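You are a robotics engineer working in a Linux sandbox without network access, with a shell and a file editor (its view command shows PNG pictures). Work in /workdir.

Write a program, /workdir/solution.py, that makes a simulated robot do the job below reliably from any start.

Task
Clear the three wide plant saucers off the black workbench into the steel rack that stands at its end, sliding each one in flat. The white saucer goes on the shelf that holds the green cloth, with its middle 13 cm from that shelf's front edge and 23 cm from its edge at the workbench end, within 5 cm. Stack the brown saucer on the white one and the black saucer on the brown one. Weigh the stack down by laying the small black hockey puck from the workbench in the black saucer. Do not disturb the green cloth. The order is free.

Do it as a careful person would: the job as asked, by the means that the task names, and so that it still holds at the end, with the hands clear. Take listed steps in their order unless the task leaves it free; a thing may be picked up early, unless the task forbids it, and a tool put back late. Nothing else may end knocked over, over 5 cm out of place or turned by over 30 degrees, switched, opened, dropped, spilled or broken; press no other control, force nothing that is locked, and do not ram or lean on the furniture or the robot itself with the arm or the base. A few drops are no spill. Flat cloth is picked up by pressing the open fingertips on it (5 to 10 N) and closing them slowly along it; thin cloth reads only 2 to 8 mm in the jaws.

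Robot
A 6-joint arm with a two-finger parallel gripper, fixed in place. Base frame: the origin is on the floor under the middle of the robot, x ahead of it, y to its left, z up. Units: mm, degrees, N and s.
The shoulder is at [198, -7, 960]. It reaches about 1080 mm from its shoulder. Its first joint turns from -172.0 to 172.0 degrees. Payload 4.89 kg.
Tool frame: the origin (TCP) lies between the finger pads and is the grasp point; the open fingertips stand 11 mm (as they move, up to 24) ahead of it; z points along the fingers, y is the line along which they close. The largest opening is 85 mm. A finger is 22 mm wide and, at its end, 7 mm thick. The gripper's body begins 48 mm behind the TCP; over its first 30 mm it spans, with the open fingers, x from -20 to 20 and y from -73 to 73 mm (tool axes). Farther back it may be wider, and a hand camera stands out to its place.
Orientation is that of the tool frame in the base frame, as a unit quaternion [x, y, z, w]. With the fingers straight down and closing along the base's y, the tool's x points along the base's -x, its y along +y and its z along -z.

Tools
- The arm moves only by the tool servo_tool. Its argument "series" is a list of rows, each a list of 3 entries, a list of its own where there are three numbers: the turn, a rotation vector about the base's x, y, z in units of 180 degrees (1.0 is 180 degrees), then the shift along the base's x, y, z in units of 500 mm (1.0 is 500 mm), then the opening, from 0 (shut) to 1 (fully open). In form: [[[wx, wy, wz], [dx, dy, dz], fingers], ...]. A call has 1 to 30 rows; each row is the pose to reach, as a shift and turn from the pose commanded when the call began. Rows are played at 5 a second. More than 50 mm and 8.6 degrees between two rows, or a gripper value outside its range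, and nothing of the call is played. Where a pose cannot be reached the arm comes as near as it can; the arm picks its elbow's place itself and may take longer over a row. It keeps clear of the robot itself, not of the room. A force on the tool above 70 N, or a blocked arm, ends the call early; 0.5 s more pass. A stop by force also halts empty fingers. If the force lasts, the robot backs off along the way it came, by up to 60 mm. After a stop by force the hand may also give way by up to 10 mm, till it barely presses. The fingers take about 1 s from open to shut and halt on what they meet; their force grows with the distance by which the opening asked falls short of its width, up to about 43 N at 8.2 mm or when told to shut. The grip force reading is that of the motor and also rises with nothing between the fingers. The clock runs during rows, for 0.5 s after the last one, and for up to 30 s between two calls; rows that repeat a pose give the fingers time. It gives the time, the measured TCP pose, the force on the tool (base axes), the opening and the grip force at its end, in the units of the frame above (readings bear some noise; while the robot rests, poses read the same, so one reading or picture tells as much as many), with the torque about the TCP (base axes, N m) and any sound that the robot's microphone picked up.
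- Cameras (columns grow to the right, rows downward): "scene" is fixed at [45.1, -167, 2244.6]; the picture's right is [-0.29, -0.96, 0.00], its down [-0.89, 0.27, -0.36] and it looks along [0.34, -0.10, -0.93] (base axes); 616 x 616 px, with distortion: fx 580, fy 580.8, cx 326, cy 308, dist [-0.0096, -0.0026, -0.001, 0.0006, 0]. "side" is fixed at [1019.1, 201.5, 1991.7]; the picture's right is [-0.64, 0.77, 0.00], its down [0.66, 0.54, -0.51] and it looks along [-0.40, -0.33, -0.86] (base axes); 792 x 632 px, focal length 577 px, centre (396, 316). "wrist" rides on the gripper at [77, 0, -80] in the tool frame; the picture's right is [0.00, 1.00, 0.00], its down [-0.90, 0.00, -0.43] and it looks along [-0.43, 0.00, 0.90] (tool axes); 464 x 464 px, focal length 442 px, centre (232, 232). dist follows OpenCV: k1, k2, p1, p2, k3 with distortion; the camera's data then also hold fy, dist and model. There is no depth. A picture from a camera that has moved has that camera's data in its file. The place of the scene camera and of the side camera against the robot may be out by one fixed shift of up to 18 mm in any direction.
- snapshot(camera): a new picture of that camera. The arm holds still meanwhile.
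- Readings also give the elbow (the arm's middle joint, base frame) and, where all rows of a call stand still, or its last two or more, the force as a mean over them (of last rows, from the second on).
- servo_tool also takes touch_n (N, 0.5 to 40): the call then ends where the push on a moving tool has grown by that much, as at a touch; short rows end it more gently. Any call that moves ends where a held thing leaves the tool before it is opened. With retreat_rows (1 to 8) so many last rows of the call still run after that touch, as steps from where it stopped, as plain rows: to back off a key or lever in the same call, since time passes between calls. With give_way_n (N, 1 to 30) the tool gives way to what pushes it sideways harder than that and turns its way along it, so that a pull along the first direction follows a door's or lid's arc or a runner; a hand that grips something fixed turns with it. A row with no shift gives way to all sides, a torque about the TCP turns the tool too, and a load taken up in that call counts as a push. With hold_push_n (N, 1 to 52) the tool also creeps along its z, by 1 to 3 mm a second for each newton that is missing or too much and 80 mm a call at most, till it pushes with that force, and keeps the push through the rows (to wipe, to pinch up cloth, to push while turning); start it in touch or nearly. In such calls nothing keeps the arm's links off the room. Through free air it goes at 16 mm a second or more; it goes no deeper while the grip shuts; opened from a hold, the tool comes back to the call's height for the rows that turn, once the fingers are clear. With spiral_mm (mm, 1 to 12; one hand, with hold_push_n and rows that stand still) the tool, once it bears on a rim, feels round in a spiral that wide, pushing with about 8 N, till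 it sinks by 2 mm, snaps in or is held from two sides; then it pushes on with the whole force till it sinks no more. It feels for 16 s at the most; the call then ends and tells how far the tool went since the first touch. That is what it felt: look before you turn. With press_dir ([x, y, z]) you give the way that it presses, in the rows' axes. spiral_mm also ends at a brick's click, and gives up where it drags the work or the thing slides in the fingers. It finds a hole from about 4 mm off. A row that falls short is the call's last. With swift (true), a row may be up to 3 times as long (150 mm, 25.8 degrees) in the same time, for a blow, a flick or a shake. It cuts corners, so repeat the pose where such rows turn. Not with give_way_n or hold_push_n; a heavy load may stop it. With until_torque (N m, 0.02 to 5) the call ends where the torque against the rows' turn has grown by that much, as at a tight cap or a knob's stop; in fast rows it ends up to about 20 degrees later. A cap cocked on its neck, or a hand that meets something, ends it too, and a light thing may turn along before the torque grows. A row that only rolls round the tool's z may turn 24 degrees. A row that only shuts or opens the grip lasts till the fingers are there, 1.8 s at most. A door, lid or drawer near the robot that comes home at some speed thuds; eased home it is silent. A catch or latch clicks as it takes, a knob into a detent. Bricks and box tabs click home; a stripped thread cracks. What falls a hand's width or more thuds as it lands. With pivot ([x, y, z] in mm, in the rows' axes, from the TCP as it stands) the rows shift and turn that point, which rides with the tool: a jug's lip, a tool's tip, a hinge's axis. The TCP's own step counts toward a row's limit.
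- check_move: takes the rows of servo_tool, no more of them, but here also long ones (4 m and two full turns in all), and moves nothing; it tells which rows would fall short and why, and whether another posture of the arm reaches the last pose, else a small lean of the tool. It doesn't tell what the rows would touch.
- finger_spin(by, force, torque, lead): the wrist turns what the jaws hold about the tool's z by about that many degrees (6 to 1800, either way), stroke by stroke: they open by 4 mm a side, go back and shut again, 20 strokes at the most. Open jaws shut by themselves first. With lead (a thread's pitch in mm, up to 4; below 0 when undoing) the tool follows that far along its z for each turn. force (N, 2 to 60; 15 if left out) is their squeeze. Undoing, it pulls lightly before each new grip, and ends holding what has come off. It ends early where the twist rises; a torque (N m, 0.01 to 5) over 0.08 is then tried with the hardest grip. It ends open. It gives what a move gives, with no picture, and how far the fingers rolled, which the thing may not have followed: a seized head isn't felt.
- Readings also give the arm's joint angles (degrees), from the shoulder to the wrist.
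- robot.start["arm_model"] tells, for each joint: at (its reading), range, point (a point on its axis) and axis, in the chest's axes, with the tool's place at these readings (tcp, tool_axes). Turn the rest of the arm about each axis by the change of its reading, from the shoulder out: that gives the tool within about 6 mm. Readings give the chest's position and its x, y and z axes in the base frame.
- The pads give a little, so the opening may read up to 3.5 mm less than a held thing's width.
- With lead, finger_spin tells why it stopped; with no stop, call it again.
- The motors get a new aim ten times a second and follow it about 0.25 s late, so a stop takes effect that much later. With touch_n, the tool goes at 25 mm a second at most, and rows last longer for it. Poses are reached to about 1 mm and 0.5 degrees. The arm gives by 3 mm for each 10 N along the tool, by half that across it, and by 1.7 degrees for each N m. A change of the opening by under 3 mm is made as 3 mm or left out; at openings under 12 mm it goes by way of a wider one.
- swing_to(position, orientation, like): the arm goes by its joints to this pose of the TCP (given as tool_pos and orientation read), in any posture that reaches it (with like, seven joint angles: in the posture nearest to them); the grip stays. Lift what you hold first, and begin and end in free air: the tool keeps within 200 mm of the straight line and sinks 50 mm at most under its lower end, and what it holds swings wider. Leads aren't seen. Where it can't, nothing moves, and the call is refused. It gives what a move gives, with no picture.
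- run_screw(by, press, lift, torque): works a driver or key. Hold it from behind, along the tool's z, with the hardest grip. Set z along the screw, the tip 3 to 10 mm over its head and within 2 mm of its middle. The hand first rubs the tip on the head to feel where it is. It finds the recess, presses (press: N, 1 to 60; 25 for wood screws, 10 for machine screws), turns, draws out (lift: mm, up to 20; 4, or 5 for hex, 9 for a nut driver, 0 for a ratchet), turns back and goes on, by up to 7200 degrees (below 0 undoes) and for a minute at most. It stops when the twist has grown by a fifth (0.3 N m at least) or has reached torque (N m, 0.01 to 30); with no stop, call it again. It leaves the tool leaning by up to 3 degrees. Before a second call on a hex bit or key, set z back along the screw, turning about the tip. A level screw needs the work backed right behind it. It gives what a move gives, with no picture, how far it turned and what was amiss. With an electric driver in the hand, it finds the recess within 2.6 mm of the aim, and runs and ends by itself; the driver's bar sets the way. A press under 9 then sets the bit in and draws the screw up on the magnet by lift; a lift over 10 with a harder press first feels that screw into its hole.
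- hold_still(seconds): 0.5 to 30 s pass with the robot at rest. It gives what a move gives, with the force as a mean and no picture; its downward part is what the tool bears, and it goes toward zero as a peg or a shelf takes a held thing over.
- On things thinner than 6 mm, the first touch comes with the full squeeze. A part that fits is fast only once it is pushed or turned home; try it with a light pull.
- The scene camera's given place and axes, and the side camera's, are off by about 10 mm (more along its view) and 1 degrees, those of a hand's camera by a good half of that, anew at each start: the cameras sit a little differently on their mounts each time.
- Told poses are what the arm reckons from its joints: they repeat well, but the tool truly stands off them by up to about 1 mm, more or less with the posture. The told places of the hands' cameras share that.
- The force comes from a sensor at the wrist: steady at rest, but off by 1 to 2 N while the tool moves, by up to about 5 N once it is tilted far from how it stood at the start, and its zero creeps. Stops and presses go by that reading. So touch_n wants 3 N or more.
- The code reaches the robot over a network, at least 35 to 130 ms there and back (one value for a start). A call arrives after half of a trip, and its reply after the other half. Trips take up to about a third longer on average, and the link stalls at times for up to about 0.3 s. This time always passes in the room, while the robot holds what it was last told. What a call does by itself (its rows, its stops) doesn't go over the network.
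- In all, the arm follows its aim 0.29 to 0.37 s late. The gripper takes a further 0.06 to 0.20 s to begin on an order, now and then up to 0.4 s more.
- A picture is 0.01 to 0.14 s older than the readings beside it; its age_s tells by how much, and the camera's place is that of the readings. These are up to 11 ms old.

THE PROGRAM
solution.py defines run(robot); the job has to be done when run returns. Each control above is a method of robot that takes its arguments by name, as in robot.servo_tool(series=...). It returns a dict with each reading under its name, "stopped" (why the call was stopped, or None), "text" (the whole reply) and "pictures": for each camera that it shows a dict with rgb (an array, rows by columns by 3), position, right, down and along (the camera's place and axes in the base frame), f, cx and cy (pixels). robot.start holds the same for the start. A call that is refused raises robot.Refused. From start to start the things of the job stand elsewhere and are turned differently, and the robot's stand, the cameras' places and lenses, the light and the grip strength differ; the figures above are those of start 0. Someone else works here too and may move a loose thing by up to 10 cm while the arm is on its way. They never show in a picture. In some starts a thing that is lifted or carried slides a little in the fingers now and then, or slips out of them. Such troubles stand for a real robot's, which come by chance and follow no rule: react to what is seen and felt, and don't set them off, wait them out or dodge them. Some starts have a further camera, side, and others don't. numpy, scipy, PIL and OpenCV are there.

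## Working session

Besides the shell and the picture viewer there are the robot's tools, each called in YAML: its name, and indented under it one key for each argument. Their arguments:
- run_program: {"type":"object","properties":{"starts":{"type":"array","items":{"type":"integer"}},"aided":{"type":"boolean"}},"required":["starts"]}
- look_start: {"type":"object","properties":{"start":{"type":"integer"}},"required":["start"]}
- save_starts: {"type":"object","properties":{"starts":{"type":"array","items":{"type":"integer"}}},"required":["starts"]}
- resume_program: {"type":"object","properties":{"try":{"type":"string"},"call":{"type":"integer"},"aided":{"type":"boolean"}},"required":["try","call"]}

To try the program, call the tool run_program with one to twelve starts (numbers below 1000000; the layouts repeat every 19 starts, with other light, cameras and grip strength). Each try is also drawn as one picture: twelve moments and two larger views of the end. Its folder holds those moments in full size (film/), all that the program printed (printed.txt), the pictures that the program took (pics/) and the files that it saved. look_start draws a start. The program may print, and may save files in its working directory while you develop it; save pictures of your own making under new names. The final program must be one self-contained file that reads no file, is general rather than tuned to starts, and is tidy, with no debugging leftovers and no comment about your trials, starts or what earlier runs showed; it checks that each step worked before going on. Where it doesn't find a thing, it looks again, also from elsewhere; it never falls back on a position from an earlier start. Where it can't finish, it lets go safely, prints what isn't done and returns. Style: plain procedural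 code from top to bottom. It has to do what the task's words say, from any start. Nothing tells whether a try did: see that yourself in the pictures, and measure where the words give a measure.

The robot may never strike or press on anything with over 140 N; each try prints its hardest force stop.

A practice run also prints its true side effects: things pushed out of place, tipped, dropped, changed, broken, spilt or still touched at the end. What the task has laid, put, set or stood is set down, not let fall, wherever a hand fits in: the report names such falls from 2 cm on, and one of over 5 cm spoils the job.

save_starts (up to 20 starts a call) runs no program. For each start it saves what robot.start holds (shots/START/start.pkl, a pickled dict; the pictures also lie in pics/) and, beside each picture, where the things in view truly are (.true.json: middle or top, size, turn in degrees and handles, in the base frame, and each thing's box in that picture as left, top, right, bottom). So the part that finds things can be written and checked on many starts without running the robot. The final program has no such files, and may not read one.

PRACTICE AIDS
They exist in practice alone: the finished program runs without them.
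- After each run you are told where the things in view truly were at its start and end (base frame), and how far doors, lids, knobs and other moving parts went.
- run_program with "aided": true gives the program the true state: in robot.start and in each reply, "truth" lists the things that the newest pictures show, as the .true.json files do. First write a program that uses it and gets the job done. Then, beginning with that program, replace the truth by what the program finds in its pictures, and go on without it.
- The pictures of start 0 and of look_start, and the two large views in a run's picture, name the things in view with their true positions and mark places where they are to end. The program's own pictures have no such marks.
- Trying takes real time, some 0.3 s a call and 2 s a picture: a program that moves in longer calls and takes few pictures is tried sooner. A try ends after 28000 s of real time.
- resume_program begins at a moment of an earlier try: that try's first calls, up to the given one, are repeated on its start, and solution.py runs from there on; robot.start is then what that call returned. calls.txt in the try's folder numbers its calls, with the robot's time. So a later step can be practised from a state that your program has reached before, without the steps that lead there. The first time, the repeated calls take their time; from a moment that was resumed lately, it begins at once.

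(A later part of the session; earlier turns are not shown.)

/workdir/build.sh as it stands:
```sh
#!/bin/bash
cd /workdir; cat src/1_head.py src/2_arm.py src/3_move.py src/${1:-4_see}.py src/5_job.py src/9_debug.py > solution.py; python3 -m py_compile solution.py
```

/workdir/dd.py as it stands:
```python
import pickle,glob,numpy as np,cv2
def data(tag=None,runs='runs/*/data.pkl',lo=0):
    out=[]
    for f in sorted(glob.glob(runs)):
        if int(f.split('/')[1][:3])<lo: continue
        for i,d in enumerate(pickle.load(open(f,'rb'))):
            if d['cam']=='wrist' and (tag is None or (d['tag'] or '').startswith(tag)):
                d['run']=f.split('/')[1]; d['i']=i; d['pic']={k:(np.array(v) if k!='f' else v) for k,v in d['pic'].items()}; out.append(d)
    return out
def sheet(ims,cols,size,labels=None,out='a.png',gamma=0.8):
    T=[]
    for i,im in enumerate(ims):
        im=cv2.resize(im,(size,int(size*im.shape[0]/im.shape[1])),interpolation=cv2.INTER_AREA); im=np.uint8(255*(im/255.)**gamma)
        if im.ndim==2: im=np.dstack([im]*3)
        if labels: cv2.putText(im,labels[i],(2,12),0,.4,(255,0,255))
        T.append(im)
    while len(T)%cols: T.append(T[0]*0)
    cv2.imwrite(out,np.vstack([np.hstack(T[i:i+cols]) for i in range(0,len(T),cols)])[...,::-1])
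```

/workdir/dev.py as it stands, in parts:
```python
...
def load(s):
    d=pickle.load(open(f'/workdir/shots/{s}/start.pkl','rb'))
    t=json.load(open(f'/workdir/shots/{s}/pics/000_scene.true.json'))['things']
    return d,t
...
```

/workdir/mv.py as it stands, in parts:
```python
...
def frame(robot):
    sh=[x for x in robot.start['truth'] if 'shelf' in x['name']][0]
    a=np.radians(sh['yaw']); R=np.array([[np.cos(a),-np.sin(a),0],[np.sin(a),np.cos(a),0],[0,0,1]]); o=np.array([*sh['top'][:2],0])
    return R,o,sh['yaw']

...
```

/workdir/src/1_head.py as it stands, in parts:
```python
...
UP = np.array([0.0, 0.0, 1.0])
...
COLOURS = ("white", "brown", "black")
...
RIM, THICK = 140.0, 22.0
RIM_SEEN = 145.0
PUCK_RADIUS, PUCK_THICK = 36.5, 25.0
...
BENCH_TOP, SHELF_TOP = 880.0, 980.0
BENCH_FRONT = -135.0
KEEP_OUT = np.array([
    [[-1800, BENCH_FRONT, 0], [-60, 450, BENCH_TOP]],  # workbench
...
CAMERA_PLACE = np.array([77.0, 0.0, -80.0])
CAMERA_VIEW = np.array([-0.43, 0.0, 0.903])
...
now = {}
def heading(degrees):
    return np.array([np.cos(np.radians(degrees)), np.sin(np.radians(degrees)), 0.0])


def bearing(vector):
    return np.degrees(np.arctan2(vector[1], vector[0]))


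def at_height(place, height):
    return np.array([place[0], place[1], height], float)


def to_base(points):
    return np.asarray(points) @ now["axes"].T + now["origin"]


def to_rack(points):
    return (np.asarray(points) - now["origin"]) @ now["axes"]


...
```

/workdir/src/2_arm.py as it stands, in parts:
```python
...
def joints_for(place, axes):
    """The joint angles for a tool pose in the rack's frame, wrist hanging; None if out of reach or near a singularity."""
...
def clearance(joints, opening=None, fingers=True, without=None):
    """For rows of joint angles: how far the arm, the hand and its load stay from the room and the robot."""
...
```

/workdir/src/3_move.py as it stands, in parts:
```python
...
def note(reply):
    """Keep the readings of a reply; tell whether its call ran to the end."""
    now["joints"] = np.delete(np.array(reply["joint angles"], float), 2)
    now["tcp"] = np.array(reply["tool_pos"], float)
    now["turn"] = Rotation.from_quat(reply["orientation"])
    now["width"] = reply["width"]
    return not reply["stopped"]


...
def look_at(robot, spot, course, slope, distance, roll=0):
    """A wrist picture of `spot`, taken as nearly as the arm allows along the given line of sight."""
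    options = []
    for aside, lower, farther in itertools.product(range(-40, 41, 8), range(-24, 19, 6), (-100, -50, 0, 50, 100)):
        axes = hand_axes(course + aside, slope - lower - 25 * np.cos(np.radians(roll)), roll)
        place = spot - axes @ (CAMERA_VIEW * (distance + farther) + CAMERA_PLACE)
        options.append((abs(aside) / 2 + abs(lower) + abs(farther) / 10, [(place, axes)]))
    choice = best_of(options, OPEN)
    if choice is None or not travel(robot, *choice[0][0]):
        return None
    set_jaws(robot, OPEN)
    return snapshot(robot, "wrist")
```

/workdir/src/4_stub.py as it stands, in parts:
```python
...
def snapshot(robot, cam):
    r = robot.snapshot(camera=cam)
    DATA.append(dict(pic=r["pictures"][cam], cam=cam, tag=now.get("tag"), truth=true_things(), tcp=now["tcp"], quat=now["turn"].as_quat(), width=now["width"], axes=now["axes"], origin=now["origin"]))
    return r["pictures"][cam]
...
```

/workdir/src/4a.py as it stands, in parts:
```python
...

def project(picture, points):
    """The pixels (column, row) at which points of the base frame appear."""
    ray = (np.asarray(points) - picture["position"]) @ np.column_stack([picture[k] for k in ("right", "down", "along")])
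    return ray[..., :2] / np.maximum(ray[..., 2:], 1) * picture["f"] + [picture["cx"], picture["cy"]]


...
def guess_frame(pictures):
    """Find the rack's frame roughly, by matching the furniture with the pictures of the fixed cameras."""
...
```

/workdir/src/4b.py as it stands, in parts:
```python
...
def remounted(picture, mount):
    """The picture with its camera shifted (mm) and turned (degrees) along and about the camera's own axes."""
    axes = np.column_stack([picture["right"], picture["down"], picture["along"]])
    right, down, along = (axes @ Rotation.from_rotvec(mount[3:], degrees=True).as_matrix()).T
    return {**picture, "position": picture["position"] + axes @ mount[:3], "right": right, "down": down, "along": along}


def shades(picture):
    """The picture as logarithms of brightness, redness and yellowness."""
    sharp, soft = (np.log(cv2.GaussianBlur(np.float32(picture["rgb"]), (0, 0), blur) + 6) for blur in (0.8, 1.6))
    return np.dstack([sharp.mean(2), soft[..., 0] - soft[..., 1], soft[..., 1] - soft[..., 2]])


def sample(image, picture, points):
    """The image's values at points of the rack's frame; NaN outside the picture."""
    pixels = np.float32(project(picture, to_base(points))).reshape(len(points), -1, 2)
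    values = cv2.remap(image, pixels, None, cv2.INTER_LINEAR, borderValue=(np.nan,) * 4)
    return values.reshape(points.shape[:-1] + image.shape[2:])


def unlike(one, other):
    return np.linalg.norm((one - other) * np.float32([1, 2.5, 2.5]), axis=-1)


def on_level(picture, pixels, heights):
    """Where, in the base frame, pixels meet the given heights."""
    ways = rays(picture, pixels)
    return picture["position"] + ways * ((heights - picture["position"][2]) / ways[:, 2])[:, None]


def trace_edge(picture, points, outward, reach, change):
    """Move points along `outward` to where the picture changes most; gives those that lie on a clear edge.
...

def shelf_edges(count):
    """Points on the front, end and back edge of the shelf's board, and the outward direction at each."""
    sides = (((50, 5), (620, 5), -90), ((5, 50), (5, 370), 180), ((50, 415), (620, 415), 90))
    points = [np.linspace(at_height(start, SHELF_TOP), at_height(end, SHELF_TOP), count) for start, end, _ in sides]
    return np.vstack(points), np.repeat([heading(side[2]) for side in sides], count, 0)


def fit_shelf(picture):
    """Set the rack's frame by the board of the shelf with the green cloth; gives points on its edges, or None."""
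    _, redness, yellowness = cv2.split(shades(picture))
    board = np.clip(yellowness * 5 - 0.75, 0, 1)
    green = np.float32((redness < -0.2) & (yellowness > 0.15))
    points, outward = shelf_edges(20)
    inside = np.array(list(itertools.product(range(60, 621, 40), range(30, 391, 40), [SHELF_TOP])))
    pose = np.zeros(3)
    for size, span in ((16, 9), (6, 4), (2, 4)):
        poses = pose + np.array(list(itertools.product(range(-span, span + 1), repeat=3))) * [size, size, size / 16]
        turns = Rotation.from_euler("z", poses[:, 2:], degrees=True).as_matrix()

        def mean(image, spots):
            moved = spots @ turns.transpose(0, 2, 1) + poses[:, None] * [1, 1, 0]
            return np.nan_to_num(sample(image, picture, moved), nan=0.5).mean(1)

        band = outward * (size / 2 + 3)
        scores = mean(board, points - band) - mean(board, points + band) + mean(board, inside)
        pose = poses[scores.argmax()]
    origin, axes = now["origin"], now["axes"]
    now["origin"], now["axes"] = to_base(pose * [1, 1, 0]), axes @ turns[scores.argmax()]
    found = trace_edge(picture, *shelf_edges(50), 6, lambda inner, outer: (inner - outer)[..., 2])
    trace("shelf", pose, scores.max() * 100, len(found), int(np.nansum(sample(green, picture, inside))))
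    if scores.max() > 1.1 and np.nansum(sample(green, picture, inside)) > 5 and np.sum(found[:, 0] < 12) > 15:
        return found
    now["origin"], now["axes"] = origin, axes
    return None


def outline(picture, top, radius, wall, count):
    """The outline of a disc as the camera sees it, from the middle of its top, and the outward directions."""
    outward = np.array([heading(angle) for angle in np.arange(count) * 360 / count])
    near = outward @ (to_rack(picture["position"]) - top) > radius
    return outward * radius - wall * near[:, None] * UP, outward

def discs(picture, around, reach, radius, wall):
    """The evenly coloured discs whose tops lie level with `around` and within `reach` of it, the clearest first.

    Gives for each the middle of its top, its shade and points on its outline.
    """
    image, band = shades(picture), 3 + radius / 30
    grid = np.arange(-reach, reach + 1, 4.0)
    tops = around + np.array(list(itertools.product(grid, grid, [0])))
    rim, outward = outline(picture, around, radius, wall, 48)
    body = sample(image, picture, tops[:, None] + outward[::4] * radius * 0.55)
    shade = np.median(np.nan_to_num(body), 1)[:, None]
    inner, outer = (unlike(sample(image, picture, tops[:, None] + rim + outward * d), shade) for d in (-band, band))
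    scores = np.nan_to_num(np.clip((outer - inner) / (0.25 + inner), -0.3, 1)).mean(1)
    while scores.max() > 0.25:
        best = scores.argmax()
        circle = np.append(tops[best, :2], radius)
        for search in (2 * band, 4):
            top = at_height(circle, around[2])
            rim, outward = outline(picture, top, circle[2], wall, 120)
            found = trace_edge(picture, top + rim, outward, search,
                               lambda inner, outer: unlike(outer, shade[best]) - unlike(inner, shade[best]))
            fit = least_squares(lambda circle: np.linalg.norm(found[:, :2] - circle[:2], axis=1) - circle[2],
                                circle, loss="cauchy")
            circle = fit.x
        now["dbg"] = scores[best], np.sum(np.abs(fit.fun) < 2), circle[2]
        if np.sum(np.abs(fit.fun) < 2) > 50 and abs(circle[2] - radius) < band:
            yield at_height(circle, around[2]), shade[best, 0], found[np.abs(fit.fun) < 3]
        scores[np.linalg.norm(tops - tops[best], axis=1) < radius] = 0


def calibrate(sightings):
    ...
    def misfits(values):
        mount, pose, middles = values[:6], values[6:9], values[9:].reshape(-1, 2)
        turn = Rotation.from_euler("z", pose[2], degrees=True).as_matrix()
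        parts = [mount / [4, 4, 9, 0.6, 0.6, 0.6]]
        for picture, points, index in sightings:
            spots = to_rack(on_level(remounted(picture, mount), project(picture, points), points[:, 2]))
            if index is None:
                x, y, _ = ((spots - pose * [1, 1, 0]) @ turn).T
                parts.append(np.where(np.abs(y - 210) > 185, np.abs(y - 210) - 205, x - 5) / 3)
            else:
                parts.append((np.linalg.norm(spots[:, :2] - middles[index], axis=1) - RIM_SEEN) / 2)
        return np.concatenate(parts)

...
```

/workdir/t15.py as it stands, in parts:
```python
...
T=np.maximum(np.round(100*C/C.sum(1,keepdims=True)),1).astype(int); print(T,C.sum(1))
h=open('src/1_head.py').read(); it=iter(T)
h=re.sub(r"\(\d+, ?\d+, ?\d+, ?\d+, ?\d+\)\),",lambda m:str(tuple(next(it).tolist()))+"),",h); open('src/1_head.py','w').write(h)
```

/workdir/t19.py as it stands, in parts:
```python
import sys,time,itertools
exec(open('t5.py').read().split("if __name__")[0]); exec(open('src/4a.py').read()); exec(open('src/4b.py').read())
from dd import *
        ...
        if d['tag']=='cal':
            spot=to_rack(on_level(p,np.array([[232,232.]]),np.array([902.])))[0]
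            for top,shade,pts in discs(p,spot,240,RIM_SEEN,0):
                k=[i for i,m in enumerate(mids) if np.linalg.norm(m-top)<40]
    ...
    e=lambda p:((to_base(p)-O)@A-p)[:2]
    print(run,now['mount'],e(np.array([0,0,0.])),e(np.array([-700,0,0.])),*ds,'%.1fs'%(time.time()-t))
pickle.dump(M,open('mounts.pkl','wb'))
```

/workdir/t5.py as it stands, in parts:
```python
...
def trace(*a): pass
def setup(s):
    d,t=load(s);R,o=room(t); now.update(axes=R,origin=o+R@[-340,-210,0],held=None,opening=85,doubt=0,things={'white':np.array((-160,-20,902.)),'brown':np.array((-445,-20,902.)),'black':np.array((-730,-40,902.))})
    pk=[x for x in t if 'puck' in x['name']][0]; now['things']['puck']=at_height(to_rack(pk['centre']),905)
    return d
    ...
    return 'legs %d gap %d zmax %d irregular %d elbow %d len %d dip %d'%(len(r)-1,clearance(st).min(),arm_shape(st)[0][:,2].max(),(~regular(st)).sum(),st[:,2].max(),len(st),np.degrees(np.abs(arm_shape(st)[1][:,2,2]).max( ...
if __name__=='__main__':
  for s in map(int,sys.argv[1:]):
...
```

```bash
cd /workdir && cat > t21.py <<'E'
import sys,time,itertools
exec(open('t5.py').read().split("if __name__")[0]); exec(open('src/4a.py').read()); exec(open('src/4b.py').read())
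from dd import *
np.set_printoptions(precision=1)
M={}
for run,G in itertools.groupby(data(lo=8),key=lambda d:d['run']):
    G=list(G); now.update(axes=G[0]['axes'],origin=G[0]['origin']); S=[]; cnt=[]
    for d in G:
        p=d['pic']
        if not(d['tag']=='cal' or d['tag'].startswith('bench')): continue
        for n in COLOURS:
            c=d['truth'][n]
            if c[2]>905: continue
            for top,shade,pts in discs(p,c,20,RIM_SEEN,0):
                S.append((p,project(p,to_base(pts)),COLOURS.index(n),c)); break
    def res(v):
        return np.concatenate([np.linalg.norm(to_rack(on_level(remounted(p,v[:6]),px,902))[:,:2]-c[:2],axis=1)-v[6+k] for p,px,k,c in S]+[v[:3]/6,(v[6:]-145)*.1])
    r=least_squares(res,[0,0,0,0,0,0,145,145,145],loss='soft_l1',f_scale=.5); M[run]=r.x[:6]
    out=[]
    for d in G[:2]:
        f=trace_edge(remounted(d['pic'],M[run]),*shelf_edges(50),14,lambda a,b:(a-b)[...,2])
        for m,k in ((f[:,1]<25,1),((f[:,0]<25),0),(f[:,1]>395,1)):
            g=f[m]; lo=g[:,1-k]<(330 if k else 210)
            out.append('%.0f/%.0f'%(np.median(g[lo,k]) if lo.sum()>3 else np.nan,np.median(g[~lo,k]) if (~lo).sum()>3 else np.nan))
    print(run,r.x,'rms %.2f'%np.std(r.fun),*out)
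pickle.dump(M,open('mounts_true.pkl','wb'))
E
python3 t21.py
```

```text
008_start19 [ -3.1  -0.1   3.7  -0.7   0.2   0.3 145.8 144.6 143.7] rms 1.06 8/6 10/12 406/402 8/6 11/12 407/404
008_start20 [ -2.7  -0.5   4.    0.2   0.    0.2 145.6 144.7 144.4] rms 1.04 8/8 10/10 410/408 9/8 nan/nan 410/409
008_start26 [  2.7  -2.4 -13.   -0.5   0.7   0.3 145.7 145.2 144.4] rms 1.64 8/6 8/8 404/nan 8/6 8/8 404/nan
008_start27 [ -6.4   0.3  -4.3  -0.6   0.2   0.5 145.5 144.8 144. ] rms 1.52 10/8 11/12 408/403 10/8 12/12 409/405
008_start30 [  1.8  -1.4  -9.6  -0.2   0.9   0.4 146.4 145.2 144.2] rms 0.91 8/8 8/8 406/405 10/9 7/8 406/406
008_start33 [  1.5   2.3   6.2   0.2   0.2   0.  146.1 144.6 144.2] rms 1.27 6/4 10/12 404/402 8/7 10/nan 408/406
009_start27 [ -7.8   2.4  -4.2  -0.4   0.4   0.6 145.6 144.7 144.2] rms 1.49 9/7 11/12 408/405 10/7 12/12 410/406
009_start30 [  1.5   0.8  -9.2   0.    0.9   0.4 146.4 145.2 144.3] rms 1.03 8/8 8/8 407/407 10/10 7/8 406/408
009_start33 [  3.2   2.9   5.3   0.3  -0.    0.1 146.3 144.7 144.4] rms 1.14 8/7 9/10 410/407 8/8 9/nan 410/410
011_start19 [ -2.6   1.5   3.7  -0.5   0.2   0.2 145.8 144.6 144. ] rms 1.08 8/7 10/10 408/405 8/6 10/12 408/405
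011_start21 [ -3.9   3.4  -6.    0.3   0.1   0.3 146.5 144.8 144.6] rms 1.18 8/8 9/10 410/409 8/9 9/10 411/412
011_start24 [  4.6   1.3  -3.7   1.   -0.2  -0.4 145.8 144.4 144.4] rms 1.05 8/8 9/9 409/410 10/10 nan/16 414/413
011_start26 [  3.6   0.3 -10.9  -0.4   0.6   0.2 144.8 144.  143.5] rms 1.57 8/6 6/6 404/402 8/6 6/4 403/402
011_start30 [ -0.3  -1.2  -9.1  -0.3   1.1   0.4 145.  145.2 144.1] rms 0.90 8/8 7/8 404/404 10/8 7/nan 404/404
011_start35 [  0.9  -1.   -2.6  -0.3   0.3   0.3 145.9 144.8 144.5] rms 0.98 8/8 10/10 410/409 8/8 10/10 410/408
013_start30 [  4.1  -2.8  -8.3  -0.4   0.7   0.5 145.9 144.6 144.2] rms 1.19 9/9 8/8 406/404 9/9 nan/nan 406/404
016_start30 [  2.8  -1.6  -9.   -0.3   0.8   0.5 146.2 144.9 144.5] rms 1.16 9/8 8/8 407/405 10/9 6/nan 406/406
```

```bash
cd /workdir && python3 - <<'E'
s=open('src/4b.py').read()
s=s.replace("sides = (((50, 5), (620, 5), -90), ((5, 50), (5, 370), 180), ((50, 415), (620, 415), 90))","sides = (((50, INSET), (620, INSET), -90), ((INSET, 50), (INSET, 370), 180), ((50, 408), (620, 408), 90))")
s=s.replace("np.sum(found[:, 0] < 12) > 15:\n        return found","np.sum(found[:, 0] < 20) > 15:\n        return found[found[:, 1] < 390]")
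s=s.replace("parts.append(np.where(np.abs(y - 210) > 185, np.abs(y - 210) - 205, x - 5) / 3)","parts.append((np.minimum(x, y) - INSET) / 3)")
open('src/4b.py','w').write(s)
h=open('src/1_head.py').read()
h=h.replace("BENCH_FRONT = -135.0","BENCH_FRONT = -135.0\nINSET = 9.0")
open('src/1_head.py','w').write(h)
t=open('t19.py').read()
t=t.replace("*ds,'%.1fs'%(time.time()-t))","""'%.1fs'%(time.time()-t))
    for d in G:
        p=remounted(d['pic'],now['mount']); tag=d['tag'].split()
        if tag[0] in('bench','rack'): c=d['truth'][tag[1]]; args=(RIM_SEEN,0)
        elif tag[0] in('puck','puckclose'): c=d['truth']['puck']; args=(PUCK_RADIUS,PUCK_THICK)
        else: continue
        cb=c@A.T+O; r=None
        for top,shade,pts in discs(p,to_rack(cb)+[33,-41,0],110,*args): r=(to_base(top)-cb)@A; break
        E.setdefault(d['tag'],[]).append([*(r[:2] if r is not None else [np.nan]*2),*now['dbg']])""").replace("M={}","M={};E={}")
t+="""
for k,v in sorted(E.items()):
    v=np.array(v); ok=np.isfinite(v[:,0]); v=v[ok]; print(k,ok.sum(),'/',len(ok),*( [np.percentile(v[:,i]*(100 if i==2 else 1),[0,50,100]) for i in range(5)] if len(v) else []))
"""
open('t19.py','w').write(t)
E
python3 t19.py | cut -c1-210
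```

```text
008_start19 [-2.5  4.2  2.7 -0.2  0.3  0.6] [1.3 0.2] [1.3 8.3] 1.0s
008_start20 [-0.7  0.1  3.5  0.4 -0.2  0.4] [3.9 1.4] [3.9 4.8] 0.9s
008_start26 [  1.9   5.2 -11.4   0.5   0.8   1. ] [-0.9  3.2] [-0.8 12.2] 1.0s
008_start27 [-4.9  3.8 -4.1 -0.   0.2  0.8] [3.5 2.9] [3.5 9.4] 1.0s
008_start30 [ 3.5  1.7 -9.4  0.2  0.7  0.5] [-0.8  0.5] [-0.8  0.6] 0.8s
008_start33 [-1.   1.8  5.4  0.3  0.5  0.3] [0.  0.3] [0.1 8.9] 0.9s
009_start27 [-5.3  3.5 -4.  -0.1  0.2  0.7] [3.4 2.7] [3.5 8.5] 1.0s
009_start30 [ 2.9  0.6 -9.3  0.1  0.7  0.6] [-1.4  1.5] [-1.4  2.1] 0.6s
009_start33 [0.4 2.6 5.6 0.3 0.4 0.5] [-0.3  0.7] [-0.2  8.2] 0.9s
011_start19 [-3.   4.4  2.8 -0.2  0.4  0.6] [1.1 0.7] [1.1 9.1] 0.9s
011_start21 [-6.6  2.2 -5.9  0.2  0.5  0.8] [0.6 0.5] [0.6 7.9] 0.9s
011_start24 [ 4.   2.6 -4.4  1.2 -0.1 -0.1] [0.5 1.9] [0.5 8.4] 1.0s
011_start26 [  2.5   3.9 -11.9   0.3   0.7   0.8] [-3.2  2.1] [-3.2  9.8] 0.9s
011_start30 [ 3.2  0.6 -8.6  0.1  0.8  0.6] [-0.2  0.5] [-0.2  1.6] 0.7s
011_start35 [ 0.2 -0.5 -2.2 -0.1  0.5  0.7] [0.7 1.6] [0.7 7.8] 1.0s
013_start30 [ 1.6 -0.4 -8.5  0.   0.9  1. ] [-1.6  2.8] [-1.6 10.1] 0.9s
016_start30 [ 1.1 -0.5 -8.4  0.   0.9  1. ] [-1.8  3.2] [-1.8 11. ] 0.8s
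bench black 17 / 17 [-1.7  0.5  1.9] [0.3 1.1 4.4] [82.3 89.7 94.4] [100. 105. 111.] [144.4 144.6 145.1]
bench brown 23 / 23 [-1.5  0.8  2.1] [-0.8  0.9  2.9] [93.8 97.9 99.9] [112. 118. 120.] [144.6 144.9 145.1]
bench white 38 / 38 [-1.1  0.6  3.3] [-0.7  0.7  2.9] [87.2 96.2 99.7] [100. 110. 118.] [145.4 146.2 146.8]
puck 16 / 16 [-70.3  -0.6   2. ] [-2.   1.  59.9] [57.6 67.9 98.8] [ 63.   92.5 119. ] [37.4 38.4 40.3]
puckclose 16 / 16 [-38.7   1.6  50.1] [-7.2  4.6 11.7] [40.2 56.2 71.9] [60. 73. 82.] [33.9 37.  39.7]
rack black 34 / 34 [-12.9  -1.    3.9] [-4.1 -0.9  2.8] [ 60.8  65.8 100. ] [ 53.  63. 107.] [140.8 144.6 152. ]
rack brown 22 / 22 [-6.1  0.6  4.2] [-3.1  0.7  2.7] [ 60.5  67.6 100. ] [ 57.   75.5 119. ] [142.4 143.9 147. ]
rack white 25 / 25 [-1.4  0.9  4.9] [-0.9  1.6  2.8] [67.2 94.5 98.4] [ 67. 107. 116.] [146.3 146.8 148.1]
```

```bash
cd /workdir && cat > t22.py <<'E'
import sys,time,itertools
exec(open('t5.py').read().split("if __name__")[0]); exec(open('src/4a.py').read()); exec(open('src/4b.py').read())
from dd import *
np.set_printoptions(precision=1)
M=pickle.load(open('mounts_true.pkl','rb'))
for run,G in itertools.groupby(data(lo=9),key=lambda d:d['run']):
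    G=list(G); now.update(axes=G[0]['axes'],origin=G[0]['origin']); out=[]
    for d in G:
        if d['tag'] in('cal','puck'):
            f=trace_edge(remounted(d['pic'],M[run]),np.linspace([-900,450,880],[-250,450,880],66),np.tile([0,1.,0],(66,1)),25,lambda a,b:(b-a)[...,0]-0.2)
            out.append('%d:[%.0f..%.0f] %s'%(len(f),f[:,0].min(),f[:,0].max(),np.percentile(f[:,1],[15,50,85]).round().astype(int)) if len(f) else '-')
    print(run,*out)
E
python3 t22.py
```

```text
009_start27 9:[-650..-390] [426 426 453] - 1:[-340..-340] [440 440 440] -
009_start30 3:[-270..-250] [427 428 428] 9:[-740..-510] [431 452 454]
009_start33 2:[-720..-710] [430 434 439] - 4:[-710..-670] [460 460 460] 1:[-540..-540] [444 444 444]
011_start19 3:[-730..-690] [426 426 453] - - -
011_start21 8:[-570..-470] [438 452 468] - 4:[-720..-670] [459 460 460] 1:[-540..-540] [444 444 444]
011_start24 9:[-700..-540] [436 448 464] - 13:[-810..-680] [456 456 456] 1:[-540..-540] [440 440 440]
011_start26 - 1:[-250..-250] [428 428 428] 4:[-710..-670] [452 452 452] -
011_start30 9:[-330..-250] [429 430 430] 7:[-740..-680] [450 451 453]
011_start35 5:[-730..-470] [434 454 462] - 2:[-680..-670] [458 458 458] 1:[-540..-540] [447 447 447]
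013_start30 13:[-800..-540] [434 452 466] 1:[-250..-250] [426 426 426] 6:[-730..-680] [448 449 452]
016_start30 5:[-720..-250] [430 458 463] 5:[-290..-250] [426 426 427] 7:[-740..-680] [450 450 453] 1:[-540..-540] [444 444 444]
```

```bash
cd /workdir && sed -i 's/\[-900,450,880\],\[-250,450,880\]/[-900,420,880],[-250,420,880]/; s/(66,1)),25,/(66,1)),30,/' t22.py && python3 t22.py
```

```text
009_start27 27:[-650..-250] [422 424 426] - 39:[-710..-290] [420 420 421] 42:[-660..-250] [422 422 422]
009_start30 23:[-480..-250] [426 427 428] 32:[-730..-380] [423 424 425]
009_start33 45:[-700..-250] [420 421 422] - 39:[-710..-290] [418 420 420] 41:[-650..-250] [420 421 422]
011_start19 37:[-700..-250] [420 421 422] - 34:[-720..-340] [418 419 420] 41:[-650..-250] [420 422 422]
011_start21 26:[-540..-250] [420 422 423] - 41:[-870..-280] [420 421 422] 42:[-660..-250] [421 422 422]
011_start24 40:[-660..-270] [420 421 424] - 36:[-880..-350] [421 422 422] 42:[-660..-250] [421 422 422]
011_start26 40:[-650..-250] [418 418 420] 23:[-470..-250] [426 427 428] 41:[-710..-270] [417 418 419] 41:[-650..-250] [418 419 420]
011_start30 29:[-540..-250] [428 428 429] 31:[-800..-390] [422 423 424]
011_start35 35:[-720..-250] [420 422 423] - 40:[-710..-280] [422 422 422] 41:[-650..-250] [421 422 422]
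013_start30 46:[-750..-270] [418 419 421] 25:[-490..-250] [424 424 424] 38:[-780..-380] [419 420 447]
016_start30 46:[-760..-270] [417 418 422] 28:[-520..-250] [426 426 427] 34:[-780..-380] [420 421 422] 41:[-650..-250] [420 420 421]
```

```bash
cd /workdir && python3 - <<'E'
s=open('src/4b.py').read()
s=s.replace("parts.append((np.minimum(x, y) - INSET) / 3)","parts.append(np.where(x < -100, y - BENCH_BACK, np.minimum(x, y) - INSET) / 3)")
s=s.replace('''            fit = least_squares(lambda circle: np.linalg.norm(found[:, :2] - circle[:2], axis=1) - circle[2],
                                circle, loss="cauchy")
            circle = fit.x
''','''            fit = least_squares(lambda circle: np.linalg.norm(found[:, :2] - circle[:2], axis=1) - circle[2],
                                circle, loss="cauchy", bounds=([-np.inf, -np.inf, radius - slack], [np.inf, np.inf, radius + slack]))
            circle = fit.x
''').replace("def discs(picture, around, reach, radius, wall):","def discs(picture, around, reach, radius, wall, slack=1.5):").replace(" and abs(circle[2] - radius) < band:",":")
open('src/4b.py','w').write(s)
h=open('src/1_head.py').read()
h=h.replace("BENCH_FRONT = -135.0","BENCH_FRONT, BENCH_BACK = -135.0, 422.0")
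open('src/1_head.py','w').write(h)
t=open('t19.py').read()
t=t.replace("            spot=to_rack(","            S.append((p,to_base(trace_edge(p,np.linspace([-660,422,880],[-260,422,880],40),np.tile([0,1.,0],(40,1)),25,lambda a,b:(b-a)[...,0]-0.3)),None))\n            spot=to_rack(").replace("240,RIM_SEEN,0)","240,RIM_SEEN,0,8)")
t=t.replace("        else: continue\n","        else: continue\n        if tag[0]=='puckclose': continue\n").replace("; break\n","""; break
        if r is None or np.abs(r).max()>6: print('   BAD',d['tag'],d['i'],r,now['dbg'],shade,c)
""")
open('t19.py','w').write(t)
E
python3 t19.py | cut -c1-210
```

```text
008_start19 [-0.7  3.8  2.4 -0.3  0.1  0.4] [ 1.7 -1.7] [1.7 0.7] 1.0s
008_start20 [-0.7 -0.3  3.4  0.3 -0.2  0.4] [4.4 0.5] [4.4 1.8] 0.9s
008_start26 [  3.9   2.6 -11.9   0.2   0.5   0.7] [-0.8  1.2] [-0.8  4.5] 1.0s
008_start27 [-3.8  3.6 -4.2 -0.1  0.   0.7] [3.9 1.6] [3.9 4.4] 1.0s
   BAD puck 15 [-70.8  16.    0. ] (np.float32(0.58971816), np.int64(65), np.float64(37.99999999999999)) [ 4.1 -0.  -0.1] [-293.6  231.2  905.5]
   BAD puck 17 [-70.6  16.4   0. ] (np.float32(0.59689695), np.int64(65), np.float64(37.8521583357617)) [ 4.  -0.  -0.1] [-293.6  231.2  905.5]
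   BAD puck 19 [-70.3  16.4   0. ] (np.float32(0.58332556), np.int64(65), np.float64(37.99999999999999)) [ 4.1 -0.  -0.1] [-293.6  231.2  905.5]
008_start30 [ 2.9  1.  -9.5  0.1  0.7  0.6] [-1.4  1.3] [-1.4  3. ] 0.8s
008_start33 [1.4 2.  4.9 0.3 0.2 0. ] [ 1.  -2.9] [ 1.  -3.3] 0.9s
   BAD puck 15 [-73.2  57.9   0. ] (np.float32(0.63928384), np.int64(69), np.float64(37.99999999999999)) [ 3.7  0.  -0. ] [-293.6  186.   905.5]
009_start27 [-4.1  3.4 -4.1 -0.1  0.1  0.6] [3.9 1.4] [3.9 3.6] 1.0s
   BAD puck 16 [-70.2  16.3   0. ] (np.float32(0.5891493), np.int64(66), np.float64(37.999999999998266)) [ 4.1 -0.  -0.1] [-293.6  231.2  905.5]
   BAD rack black 18 None (np.float32(0.6623621), np.int64(50), np.float64(144.77755706684533)) [ 4.1 -0.  -0.1] [ 224.7  130.1 1046. ]
009_start30 [ 2.9  0.5 -9.3  0.1  0.7  0.6] [-1.5  1.6] [-1.5  2.6] 0.7s
009_start33 [2.7 3.1 5.1 0.4 0.1 0.2] [ 0.4 -1.8] [ 0.4 -1.6] 1.0s
   BAD rack black 15 None (np.float32(0.6247862), np.int64(46), np.float64(144.45645441118222)) [3.3 0.2 0.2] [ 225.4  129.4 1046. ]
   BAD puck 16 [-0.3  8.8  0. ] (np.float32(0.60971606), np.int64(74), np.float64(36.26906550833343)) [ 2.7  0.1 -0. ] [-293.6  186.   905.5]
   BAD rack black 18 None (np.float32(0.6167754), np.int64(44), np.float64(146.49999999999997)) [ 2.7  0.1 -0. ] [ 225.4  129.4 1046. ]
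011_start19 [-1.   3.5  2.5 -0.3  0.2  0.4] [ 1.7 -1.8] [1.7 0.1] 1.0s
   BAD rack black 21 None (np.float32(0.61056775), np.int64(50), np.float64(145.4137986644194)) [2.8 0.  0. ] [ 230.4  132.9 1046. ]
011_start21 [-4.   1.9 -6.4  0.1  0.2  0.4] [ 1.2 -2. ] [ 1.2 -2.1] 0.9s
   BAD rack black 18 [-7.1 -5.3 -0. ] (np.float32(0.6119275), np.int64(54), np.float64(146.49999999999997)) [3.2 0.2 0.1] [ 226.2  134.3 1046. ]
   BAD rack black 22 [-7.8 -4.5 -0. ] (np.float32(0.61209375), np.int64(55), np.float64(146.49999999999997)) [3.3 0.2 0.1] [ 226.9  133.6 1046. ]
011_start24 [ 5.5  2.5 -4.5  1.2 -0.3 -0.3] [1.3 0.1] [1.3 1.4] 1.1s
011_start26 [  4.3   2.2 -12.2   0.1   0.5   0.6] [-3.1  0.7] [-3.1  3.9] 1.0s
   BAD rack brown 12 [-6.7 -1.5 -0. ] (np.float32(0.69783515), np.int64(61), np.float64(146.49999999999997)) [3.4 0.4 0.4] [ 221.9   69.3 1024. ]
011_start30 [ 2.5 -0.  -8.8  0.   0.8  0.7] [-0.9  1.3] [-0.8  4.1] 0.7s
011_start35 [ 2.  -1.5 -2.5 -0.3  0.2  0.5] [ 1.3 -0.2] [1.3 0.7] 1.0s
013_start30 [ 3.8 -1.1 -8.7 -0.1  0.6  0.8] [-0.3  0.5] [-0.3  0.5] 1.0s
016_start30 [ 3.5 -1.5 -8.7 -0.1  0.6  0.7] [-0.4  0.7] [-0.4  0.3] 0.9s
   BAD rack black 16 [-7.7 -1.8 -0. ] (np.float32(0.8517976), np.int64(74), np.float64(146.2725588644007)) [3.4 0.1 0.1] [ 221.9  124.4 1046. ]
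   BAD rack black 20 [-8.8 -0.8 -0. ] (np.float32(0.85168266), np.int64(78), np.float64(146.28865704419044)) [3.4 0.1 0.1] [ 222.6  123.7 1046. ]
bench black 17 / 17 [-2.   0.5  1.8] [-0.2  0.7  3.8] [82.1 90.2 94.3] [100. 106. 110.] [144.4 144.6 145.1]
bench brown 23 / 23 [-1.4  0.4  1.8] [-0.8  0.7  2.6] [ 93.8  97.8 100. ] [111. 118. 120.] [144.6 144.9 145.1]
bench white 38 / 38 [-1.2  0.3  3.1] [-0.9  0.6  2.8] [87.1 96.3 99.6] [100.  110.5 119. ] [145.5 146.3 146.5]
puck 16 / 16 [-73.2  -0.7   1.6] [-1.9  0.7 57.9] [58.3 67.4 99.6] [ 65.   94.5 119. ] [36.3 38.  38. ]
rack black 30 / 34 [-8.8 -0.1  3.8] [-5.3 -0.6  2.6] [ 61.  67. 100.] [ 52.   60.5 106. ] [143.5 144.2 146.5]
rack brown 22 / 22 [-6.7 -0.2  4.1] [-2.9  0.7  2.5] [ 60.4  67.5 100. ] [ 61.   74.5 119. ] [143.5 143.8 146.5]
rack white 25 / 25 [-1.5  0.6  5.5] [-1.3  1.3  2.5] [67.8 94.7 99. ] [ 64. 108. 115.] [146.1 146.5 146.5]
```

```bash
cd /workdir && cat > t23.py <<'E'
import sys
exec(open('t5.py').read().split("if __name__")[0])
def travel(robot,place,axes):
    global P; P=(place,axes); return False
def view(*a):
    global P; P=None; look_at(None,*a)
    if P is None: return 'NONE'
    cam=P[0]+P[1]@CAMERA_PLACE; v=P[1]@CAMERA_VIEW
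    return '%s c%d s%d g%d'%(cam.round(),bearing(v),np.degrees(np.arcsin(-v[2])),clearance(joints_for(*P),85)[0])+(' post%d'%bearing(np.array([42,0,0])-cam) if a[0][2]>970 else '')
if __name__=='__main__':
  for s in (0,1,2,3,7,8,11,16):
    setup(s); now['doubt']=int(sys.argv[1]); print(s,*[view(np.array(v[0],float),*v[1:]) for v in eval(sys.argv[2])],sep=' | ')
E
python3 t23.py 0 "[((220,105,1030),75,50,420),((220,105,1030),80,54,380),((220,105,1030),80,42,400)]"; python3 t23.py 60 "[((150,130,980),52,46,600),((120,130,980),50,48,680)]"
```

```text
0 | [  99.  -97. 1315.] c59 s50 g41 post120 | [ 136.  -67. 1299.] c64 s54 g39 post144 | [  -2. -142. 1334.] c48 s42 g56 post72
1 | [ 151. -153. 1354.] c75 s50 g105 post125 | [ 182. -113. 1339.] c80 s54 g93 post141 | [ 169. -186. 1300.] c80 s42 g117 post124
2 | [  82. -124. 1354.] c59 s50 g45 post107 | [ 123.  -94. 1339.] c64 s54 g40 post130 | [  55. -140. 1300.] c56 s42 g54 post95
3 | [ 151. -153. 1354.] c75 s50 g105 post125 | [ 182. -113. 1339.] c80 s54 g93 post141 | [ 169. -186. 1300.] c80 s42 g116 post124
7 | [  52. -103. 1354.] c50 s50 g28 post95 | [  96.  -78. 1339.] c56 s54 g27 post124 | [  23. -114. 1300.] c48 s42 g28 post80
8 | [  99.  -97. 1315.] c59 s50 g38 post120 | [ 138.  -63. 1361.] c64 s60 g35 post146 | [  55. -140. 1300.] c56 s42 g34 post95
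11 | [  31. -128. 1324.] c50 s44 g45 post85 | [   8. -131. 1320.] c48 s42 g45 post75 | [  -2. -142. 1334.] c48 s42 g56 post72
16 | [ 151. -153. 1354.] c75 s50 g105 post125 | [ 182. -113. 1339.] c80 s54 g93 post141 | [ 169. -186. 1300.] c80 s42 g114 post124
0 | [-131. -230. 1369.] c52 s40 g56 post53 | [-170. -215. 1489.] c49 s48 g52 post45
1 | [ -57. -228. 1415.] c59 s46 g65 post66 | [-127. -165. 1414.] c49 s48 g54 post44
2 | [-147. -157. 1415.] c44 s46 g82 post39 | [-170. -215. 1489.] c49 s48 g52 post45
3 | [-104. -196. 1415.] c52 s46 g96 post53 | [-170. -215. 1489.] c49 s48 g62 post45
7 | [-178. -187. 1369.] c44 s40 g66 post40 | [-215. -172. 1489.] c42 s48 g55 post33
8 | [-147. -157. 1415.] c44 s46 g79 post39 | [-190. -150. 1452.] c42 s48 g67 post32
11 | [ -75. -158. 1456.] c52 s52 g58 post53 | NONE
16 | [-104. -196. 1415.] c52 s46 g96 post53 | [-170. -215. 1489.] c49 s48 g87 post45
```

```bash
cd /workdir && python3 - <<'E'
a=open('src/4a.py').read(); b=open('src/4b.py').read()
i=b.index("def shelf_edges")
b=b[:i]+'''def shelf_edges(count):
    """Points on the front, end and back edge of the shelf's board, and the outward direction at each."""
    sides = ((50, INSET), (620, INSET), -90), ((INSET, 50), (INSET, 370), 180), ((50, 408), (620, 408), 90)
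    points = [np.linspace(at_height(start, SHELF_TOP), at_height(end, SHELF_TOP), count) for start, end, _ in sides]
    return np.vstack(points), np.repeat([heading(side[2]) for side in sides], count, 0)


def mean_at(image, picture, points, poses):
    """The image's mean over points of the rack's frame, for each shift and turn (x, y, degrees) of that frame."""
    turns = Rotation.from_euler("z", poses[:, 2:], degrees=True).as_matrix()
    moved = points @ turns.transpose(0, 2, 1) + poses[:, None] * [1, 1, 0]
    return np.nan_to_num(sample(image, picture, moved), nan=0.5).mean(1)


def move_frame(x, y, turn):
    now["origin"] = to_base([x, y, 0])
    now["axes"] = now["axes"] @ Rotation.from_euler("z", turn, degrees=True).as_matrix()


def fit_shelf(picture):
    """Set the rack's frame by the board that holds the green cloth; gives the points seen on its front and end edge."""
    _, redness, yellowness = cv2.split(shades(picture))
    board, cloth = np.clip(yellowness * 5 - 0.75, 0, 1), np.float32((redness < -0.2) & (yellowness > 0.15))
    points, outward = shelf_edges(20)
    inside = np.array(list(itertools.product(range(60, 621, 40), range(30, 391, 40), [SHELF_TOP])))
    pose = np.zeros(3)
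    for size, span in ((16, 10), (6, 4), (2, 4)):
        poses = pose + np.array(list(itertools.product(range(-span, span + 1), repeat=3))) * [size, size, size / 16]
        band = outward * (size / 2 + 3)
        inner, outer, middle = (mean_at(board, picture, part, poses) for part in (points - band, points + band, inside))
        pose, score = poses[(inner - outer + middle).argmax()], (inner - outer + middle).max()
    trace("shelf", pose, score * 100, mean_at(cloth, picture, inside, pose[None]) * 100)
    if score < 1.1 or cloth.mean() < 0.003:
        return np.zeros((0, 3))
    move_frame(*pose)
    found = trace_edge(picture, *shelf_edges(50), 6, lambda inner, outer: (inner - outer)[..., 2])
    return found[found[:, 1] < 390]


def bench_back(picture):
    """The points seen on the edge where the dark bench meets the light wall."""
    points = np.linspace([-660, BENCH_BACK, BENCH_TOP], [-260, BENCH_BACK, BENCH_TOP], 40)
    return trace_edge(picture, points, np.tile(heading(90), (40, 1)), 30, lambda inner, outer: (outer - inner)[..., 0] - 0.3)


def outline(picture, top, radius, count):
    """The outline of a disc as the camera sees it, from the middle of its top, and the outward directions.

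    The puck shows its wall on the near side. A stacked saucer's near side is left out: the rims under it show there.
    """
    outward = np.array([heading(angle) for angle in np.arange(count) * 360 / count])
    near = outward @ (to_rack(picture["position"]) - top) > radius
    if radius < RIM / 2:
        return outward * radius - PUCK_THICK * near[:, None] * UP, outward
    if top[2] > SHELF_TOP + 1.5 * THICK:
        outward = outward[outward @ heading(bearing(to_rack(picture["position"]) - top)) < 0.5]
    return outward * radius, outward


def discs(picture, around, reach, radius, slack=2):
    """The evenly coloured discs whose tops lie level with `around` and within `reach` of it, the clearest first.

    Gives for each the middle of its top, its shade and the points seen on its outline.
    """
    image, band = shades(picture), 3 + radius / 30
    grid = np.arange(-reach, reach + 1, 4.0)
    tops = around + np.array(list(itertools.product(grid, grid, [0])))
    rim, outward = outline(picture, around, radius, 48)
    body = sample(image, picture, tops[:, None] + [heading(angle) * radius * 0.6 for angle in range(0, 360, 30)])
    shade = np.median(np.nan_to_num(body), 1)
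    inner, outer = (unlike(sample(image, picture, tops[:, None] + rim + outward * d), shade[:, None]) for d in (-band, band))
    scores = np.nan_to_num(np.clip((outer - inner) / (0.25 + inner), -0.3, 1)).mean(1)
    sizes = [-np.inf, -np.inf, radius - slack], [np.inf, np.inf, radius + slack]
    while scores.max() > 0.3:
        best = scores.argmax()
        circle = np.append(tops[best, :2], radius)
        for search in (2 * band, 4):
            top = at_height(circle, around[2])
            rim, outward = outline(picture, top, circle[2], 120)
            found = trace_edge(picture, top + rim, outward, search,
                               lambda inner, outer: unlike(outer, shade[best]) - unlike(inner, shade[best]))
            fit = least_squares(lambda circle: np.linalg.norm(found[:, :2] - circle[:2], axis=1) - circle[2],
                                circle, loss="cauchy", bounds=sizes)
            circle = fit.x
        now["dbg"] = scores[best], np.sum(np.abs(fit.fun) < 2), circle[2]
        if np.sum(np.abs(fit.fun) < 2) > 0.42 * len(rim):
            yield at_height(circle, around[2]), shade[best], found[np.abs(fit.fun) < 3]
        scores[np.linalg.norm(tops - tops[best], axis=1) < radius / 2] = 0


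def calibrate(edges, rims):
    """Fit the camera's seat on the hand and the rack's frame to what was seen from several sides.

    `edges` holds (picture, points in the base frame) for the furniture's edges, `rims` a list of such for each saucer.
    """
    def spots(sighting, mount):
        picture, points = sighting
        return to_rack(on_level(remounted(picture, mount), project(picture, points), points[:, 2]))

    def misfits(values):
        mount, pose, middles = values[:6], values[6:9], values[9:].reshape(-1, 2)
        turn = Rotation.from_euler("z", pose[2], degrees=True).as_matrix()
        x, y, _ = ((np.vstack([spots(sighting, mount) for sighting in edges]) - pose * [1, 1, 0]) @ turn).T
        parts = [mount / [4, 4, 9, 0.6, 0.6, 0.6], np.where(x < -100, y - BENCH_BACK, np.minimum(x, y) - INSET) / 3]
        parts += [(np.linalg.norm(spots(sighting, mount)[:, :2] - middle, axis=1) - RIM_SEEN) / 2
                  for middle, sightings in zip(middles, rims) for sighting in sightings]
        return np.concatenate(parts)

    values = np.concatenate([np.zeros(9), *[to_rack(sightings[0][1]).mean(0)[:2] for sightings in rims]])
    for loss in ("linear", "soft_l1"):
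        values = least_squares(misfits, values, loss=loss, f_scale=0.5).x
    now["mount"] = values[:6]
    move_frame(*values[6:9])


# ---------------------------------------------------------------- finding things

def find_rack(robot):
    """Find the rack's frame with the wrist camera; gives the sightings of the shelf's edges, none if it is not seen."""
    edges = []
    for course, distance, x in ((52, 600, 150), (50, 520, 110), (36, 600, 150), (66, 520, 220), (50, 560, -20)):
        picture = look_at(robot, np.array([x, 130, SHELF_TOP]), course, 46, distance)
        found = fit_shelf(picture) if picture else np.zeros((0, 3))
        if np.sum(found[:, 0] < 20) > 15 and np.sum(found[:, 1] < 20) > 15:
            edges.append((picture, to_base(found)))
            now["doubt"] = 15
            if len(edges) == 2:
                break
    return edges


def find_workplace(robot):
    """Find the rack and the saucers, and learn how the wrist camera sits; tell whether the rack was found."""
    fixed = [name for name in ("scene", "side") if name in robot.start["pictures"]]
    guess_frame([tidy_picture(robot.start, name) for name in fixed])
    edges = find_rack(robot)
    if not edges:
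        guess_frame([tidy_picture(robot.snapshot(camera=name), name) for name in fixed])
        edges = find_rack(robot)
    if not edges:
        return False
    pictures, saucers = [], []
    for x, course, distance, roll in ((-250, 80, 540, 70), (-450, 110, 400, -70), (-600, 100, 560, 0)):
        spot = np.array([x, 0, BENCH_TOP + THICK])
        picture = look_at(robot, spot, course, 62, distance, roll)
        if not picture:
            continue
        pictures.append((picture, spot))
        edges.append((picture, to_base(bench_back(picture))))
        for top, shade, rim in discs(picture, spot, 240, RIM_SEEN, slack=8):
            if all(np.linalg.norm(top - saucer[0]) > 30 for saucer in saucers):
                saucers.append((top, shade, []))
            min(saucers, key=lambda saucer: np.linalg.norm(top - saucer[0]))[2].append((picture, to_base(rim)))
    calibrate(edges, [sightings for *_, sightings in saucers])
    now["doubt"] = 0
    redness = [shade[1] for _, shade, _ in saucers if colour_of(shade) != "white"]
    if redness and np.ptp(redness) > 0.1:
        now["tint"] = (min(redness) + max(redness)) / 2 + 0.02
    for picture, spot in pictures:
        note_saucers(remounted(picture, now["mount"]), spot, 240)
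    trace("workplace", now["mount"], now["things"], np.array(redness) * 100, frame_error())
    return True


def colour_of(shade):
    return "white" if shade[0] > 4.7 else "brown" if shade[1] > now["tint"] else "black"


def note_saucers(picture, around, reach):
    """Keep the places of the saucers that lie level with `around`; gives their colours."""
    seen = {}
    for top, shade, _ in discs(picture, around, reach, RIM_SEEN):
        seen.setdefault(colour_of(shade), top)
        trace("  saw", colour_of(shade), top, np.array(shade) * 100, np.array(now["dbg"]) * [100, 1, 1], "err", thing_error(colour_of(shade), top))
    now["things"].update(seen)
    return list(seen)


def bench_spots(name, rows, height):
    """Where to look for a thing: where it was last seen on the bench, then all over the bench."""
    spots = [np.array([x, y, height]) for y in rows for x in (-220, -450, -700)]
    last = now["things"].pop(name, None)
    return spots if last is None or last[2] > SHELF_TOP else [last, *sorted(spots, key=lambda s: np.linalg.norm(s - last))]


def find_saucer(robot, name):
    """Look for a saucer on the bench; tell whether it was seen."""
    now["tag"] = "bench " + name
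    for spot in bench_spots(name, (-20, 150), BENCH_TOP + THICK):
        picture = look_at(robot, spot - [0, 20, 0], 90, 72, 500)
        if picture and name in note_saucers(picture, spot, 200):
            return True
    return False


def look_in_rack(robot, spot):
    """Pictures of a spot in the rack, from one side after another."""
    for course, slope, distance in ((75, 50, 420), (60, 42, 500), (90, 44, 460)):
        picture = look_at(robot, spot, course, slope, distance)
        if picture:
            yield picture


def find_in_rack(robot, name, target):
    """Look for a saucer in the rack, level with `target`; tell whether it was seen."""
    now["tag"] = "rack " + name
    return any(name in note_saucers(picture, target, 180) for picture in look_in_rack(robot, target - [10, 25, 0]))


def note_puck(picture, around, reach):
    """Keep the puck's place if it is seen level with `around`: a disc that is darker than what it lies on."""
    for top, shade, _ in discs(picture, around, reach, PUCK_RADIUS + 1):
        ground = sample(shades(picture), picture, top + [heading(angle) * 75 for angle in range(0, 360, 15)])
        trace("  puck?", top, shade * 100, np.nanmedian(ground[:, 0]) * 100, np.array(now["dbg"]) * [100, 1, 1], "err", thing_error("puck", top))
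        if shade[0] < np.nanmedian(ground[:, 0]) - 0.3:
            now["things"]["puck"] = top
            return True
    return False


def find_puck(robot):
    """Look for the puck on the bench; tell whether it was seen."""
    now["tag"] = "puck"
    for spot in bench_spots("puck", (240, 0), BENCH_TOP + PUCK_THICK):
        picture = look_at(robot, spot, 90, 58, 500)
        if picture and note_puck(picture, spot, 200):
            return True
    return False
'''
a=a.replace("def project(picture","""def tidy_picture(reply, camera):
    return {key: np.array(reply["pictures"][camera][key])
            for key in ("rgb", "position", "right", "down", "along", "f", "cx", "cy")}


def project(picture""")
open('src/4_see.py','w').write(a+b)
m=open('src/3_move.py').read()
m=m.replace('''    return snapshot(robot, "wrist")''','''    return remounted(tidy_picture(robot.snapshot(camera="wrist"), "wrist"), now["mount"])''')
m=m.replace('''    now["width"] = reply["width"]
''','''    now["width"] = reply["width"]
    now["moment"] = np.array(reply["moment"], float)
''')
open('src/3_move.py','w').write(m)
E
cat > t19.py <<'E'
import sys,time,itertools
exec(open('t5.py').read().split("if __name__")[0]); exec(open('src/4_see.py').read())
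from dd import *
np.set_printoptions(precision=1)
M=pickle.load(open('mounts.pkl','rb')); E={}
def thing_error(*a): return 0
for run,G in itertools.groupby(data(lo=8),key=lambda d:d['run']):
    if run not in M: continue
    G=list(G); now.update(axes=G[0]['axes'],origin=G[0]['origin']); red={}
    for d in G:
        p=remounted(d['pic'],M[run]); tag=d['tag'].split(); jobs=[]
        if tag[0] in('bench','rack'): jobs=[(d['tag'],d['truth'][tag[1]])]
        if tag[0]=='puck' or d['truth']['puck'][2]>1060 and tag[0]=='rack': jobs+=[('puck '+tag[0],d['truth']['puck'])]
        for k,c in jobs:
            r=None
            if 'puck' in k:
                if note_puck(p,c+[33,-41,0],110): r=now['things']['puck']-c
            else:
                for top,shade,pts in discs(p,c+[33,-41,0],150,RIM_SEEN): r=top-c; red.setdefault(k,[]).append(shade[1]); break
            if r is None or np.abs(r).max()>6: print('   BAD',run,k,d['i'],r,np.array(now['dbg']),c)
            E.setdefault(k,[]).append([*(r[:2] if r is not None else [np.nan]*2),*now['dbg']])
    print(run,{k:'%.2f-%.2f'%(min(v),max(v)) for k,v in red.items() if 'white' not in k})
for k,v in sorted(E.items()):
    v=np.array(v); ok=np.isfinite(v[:,0]); v=v[ok]; print(k,ok.sum(),'/',len(ok),*( [np.percentile(v[:,i]*(100 if i==2 else 1),[0,50,100]) for i in range(5)] if len(v) else []))
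E
python3 t19.py
```

```text
008_start19 {}Traceback (most recent call last):
  File "/workdir/t19.py", line 17, in <module>
    if note_puck(p,c+[33,-41,0],110): r=now['things']['puck']-c
       ~~~~~~~~~^^^^^^^^^^^^^^^^^^^^
  File "<string>", line 348, in note_puck
KeyError: 'things'
```

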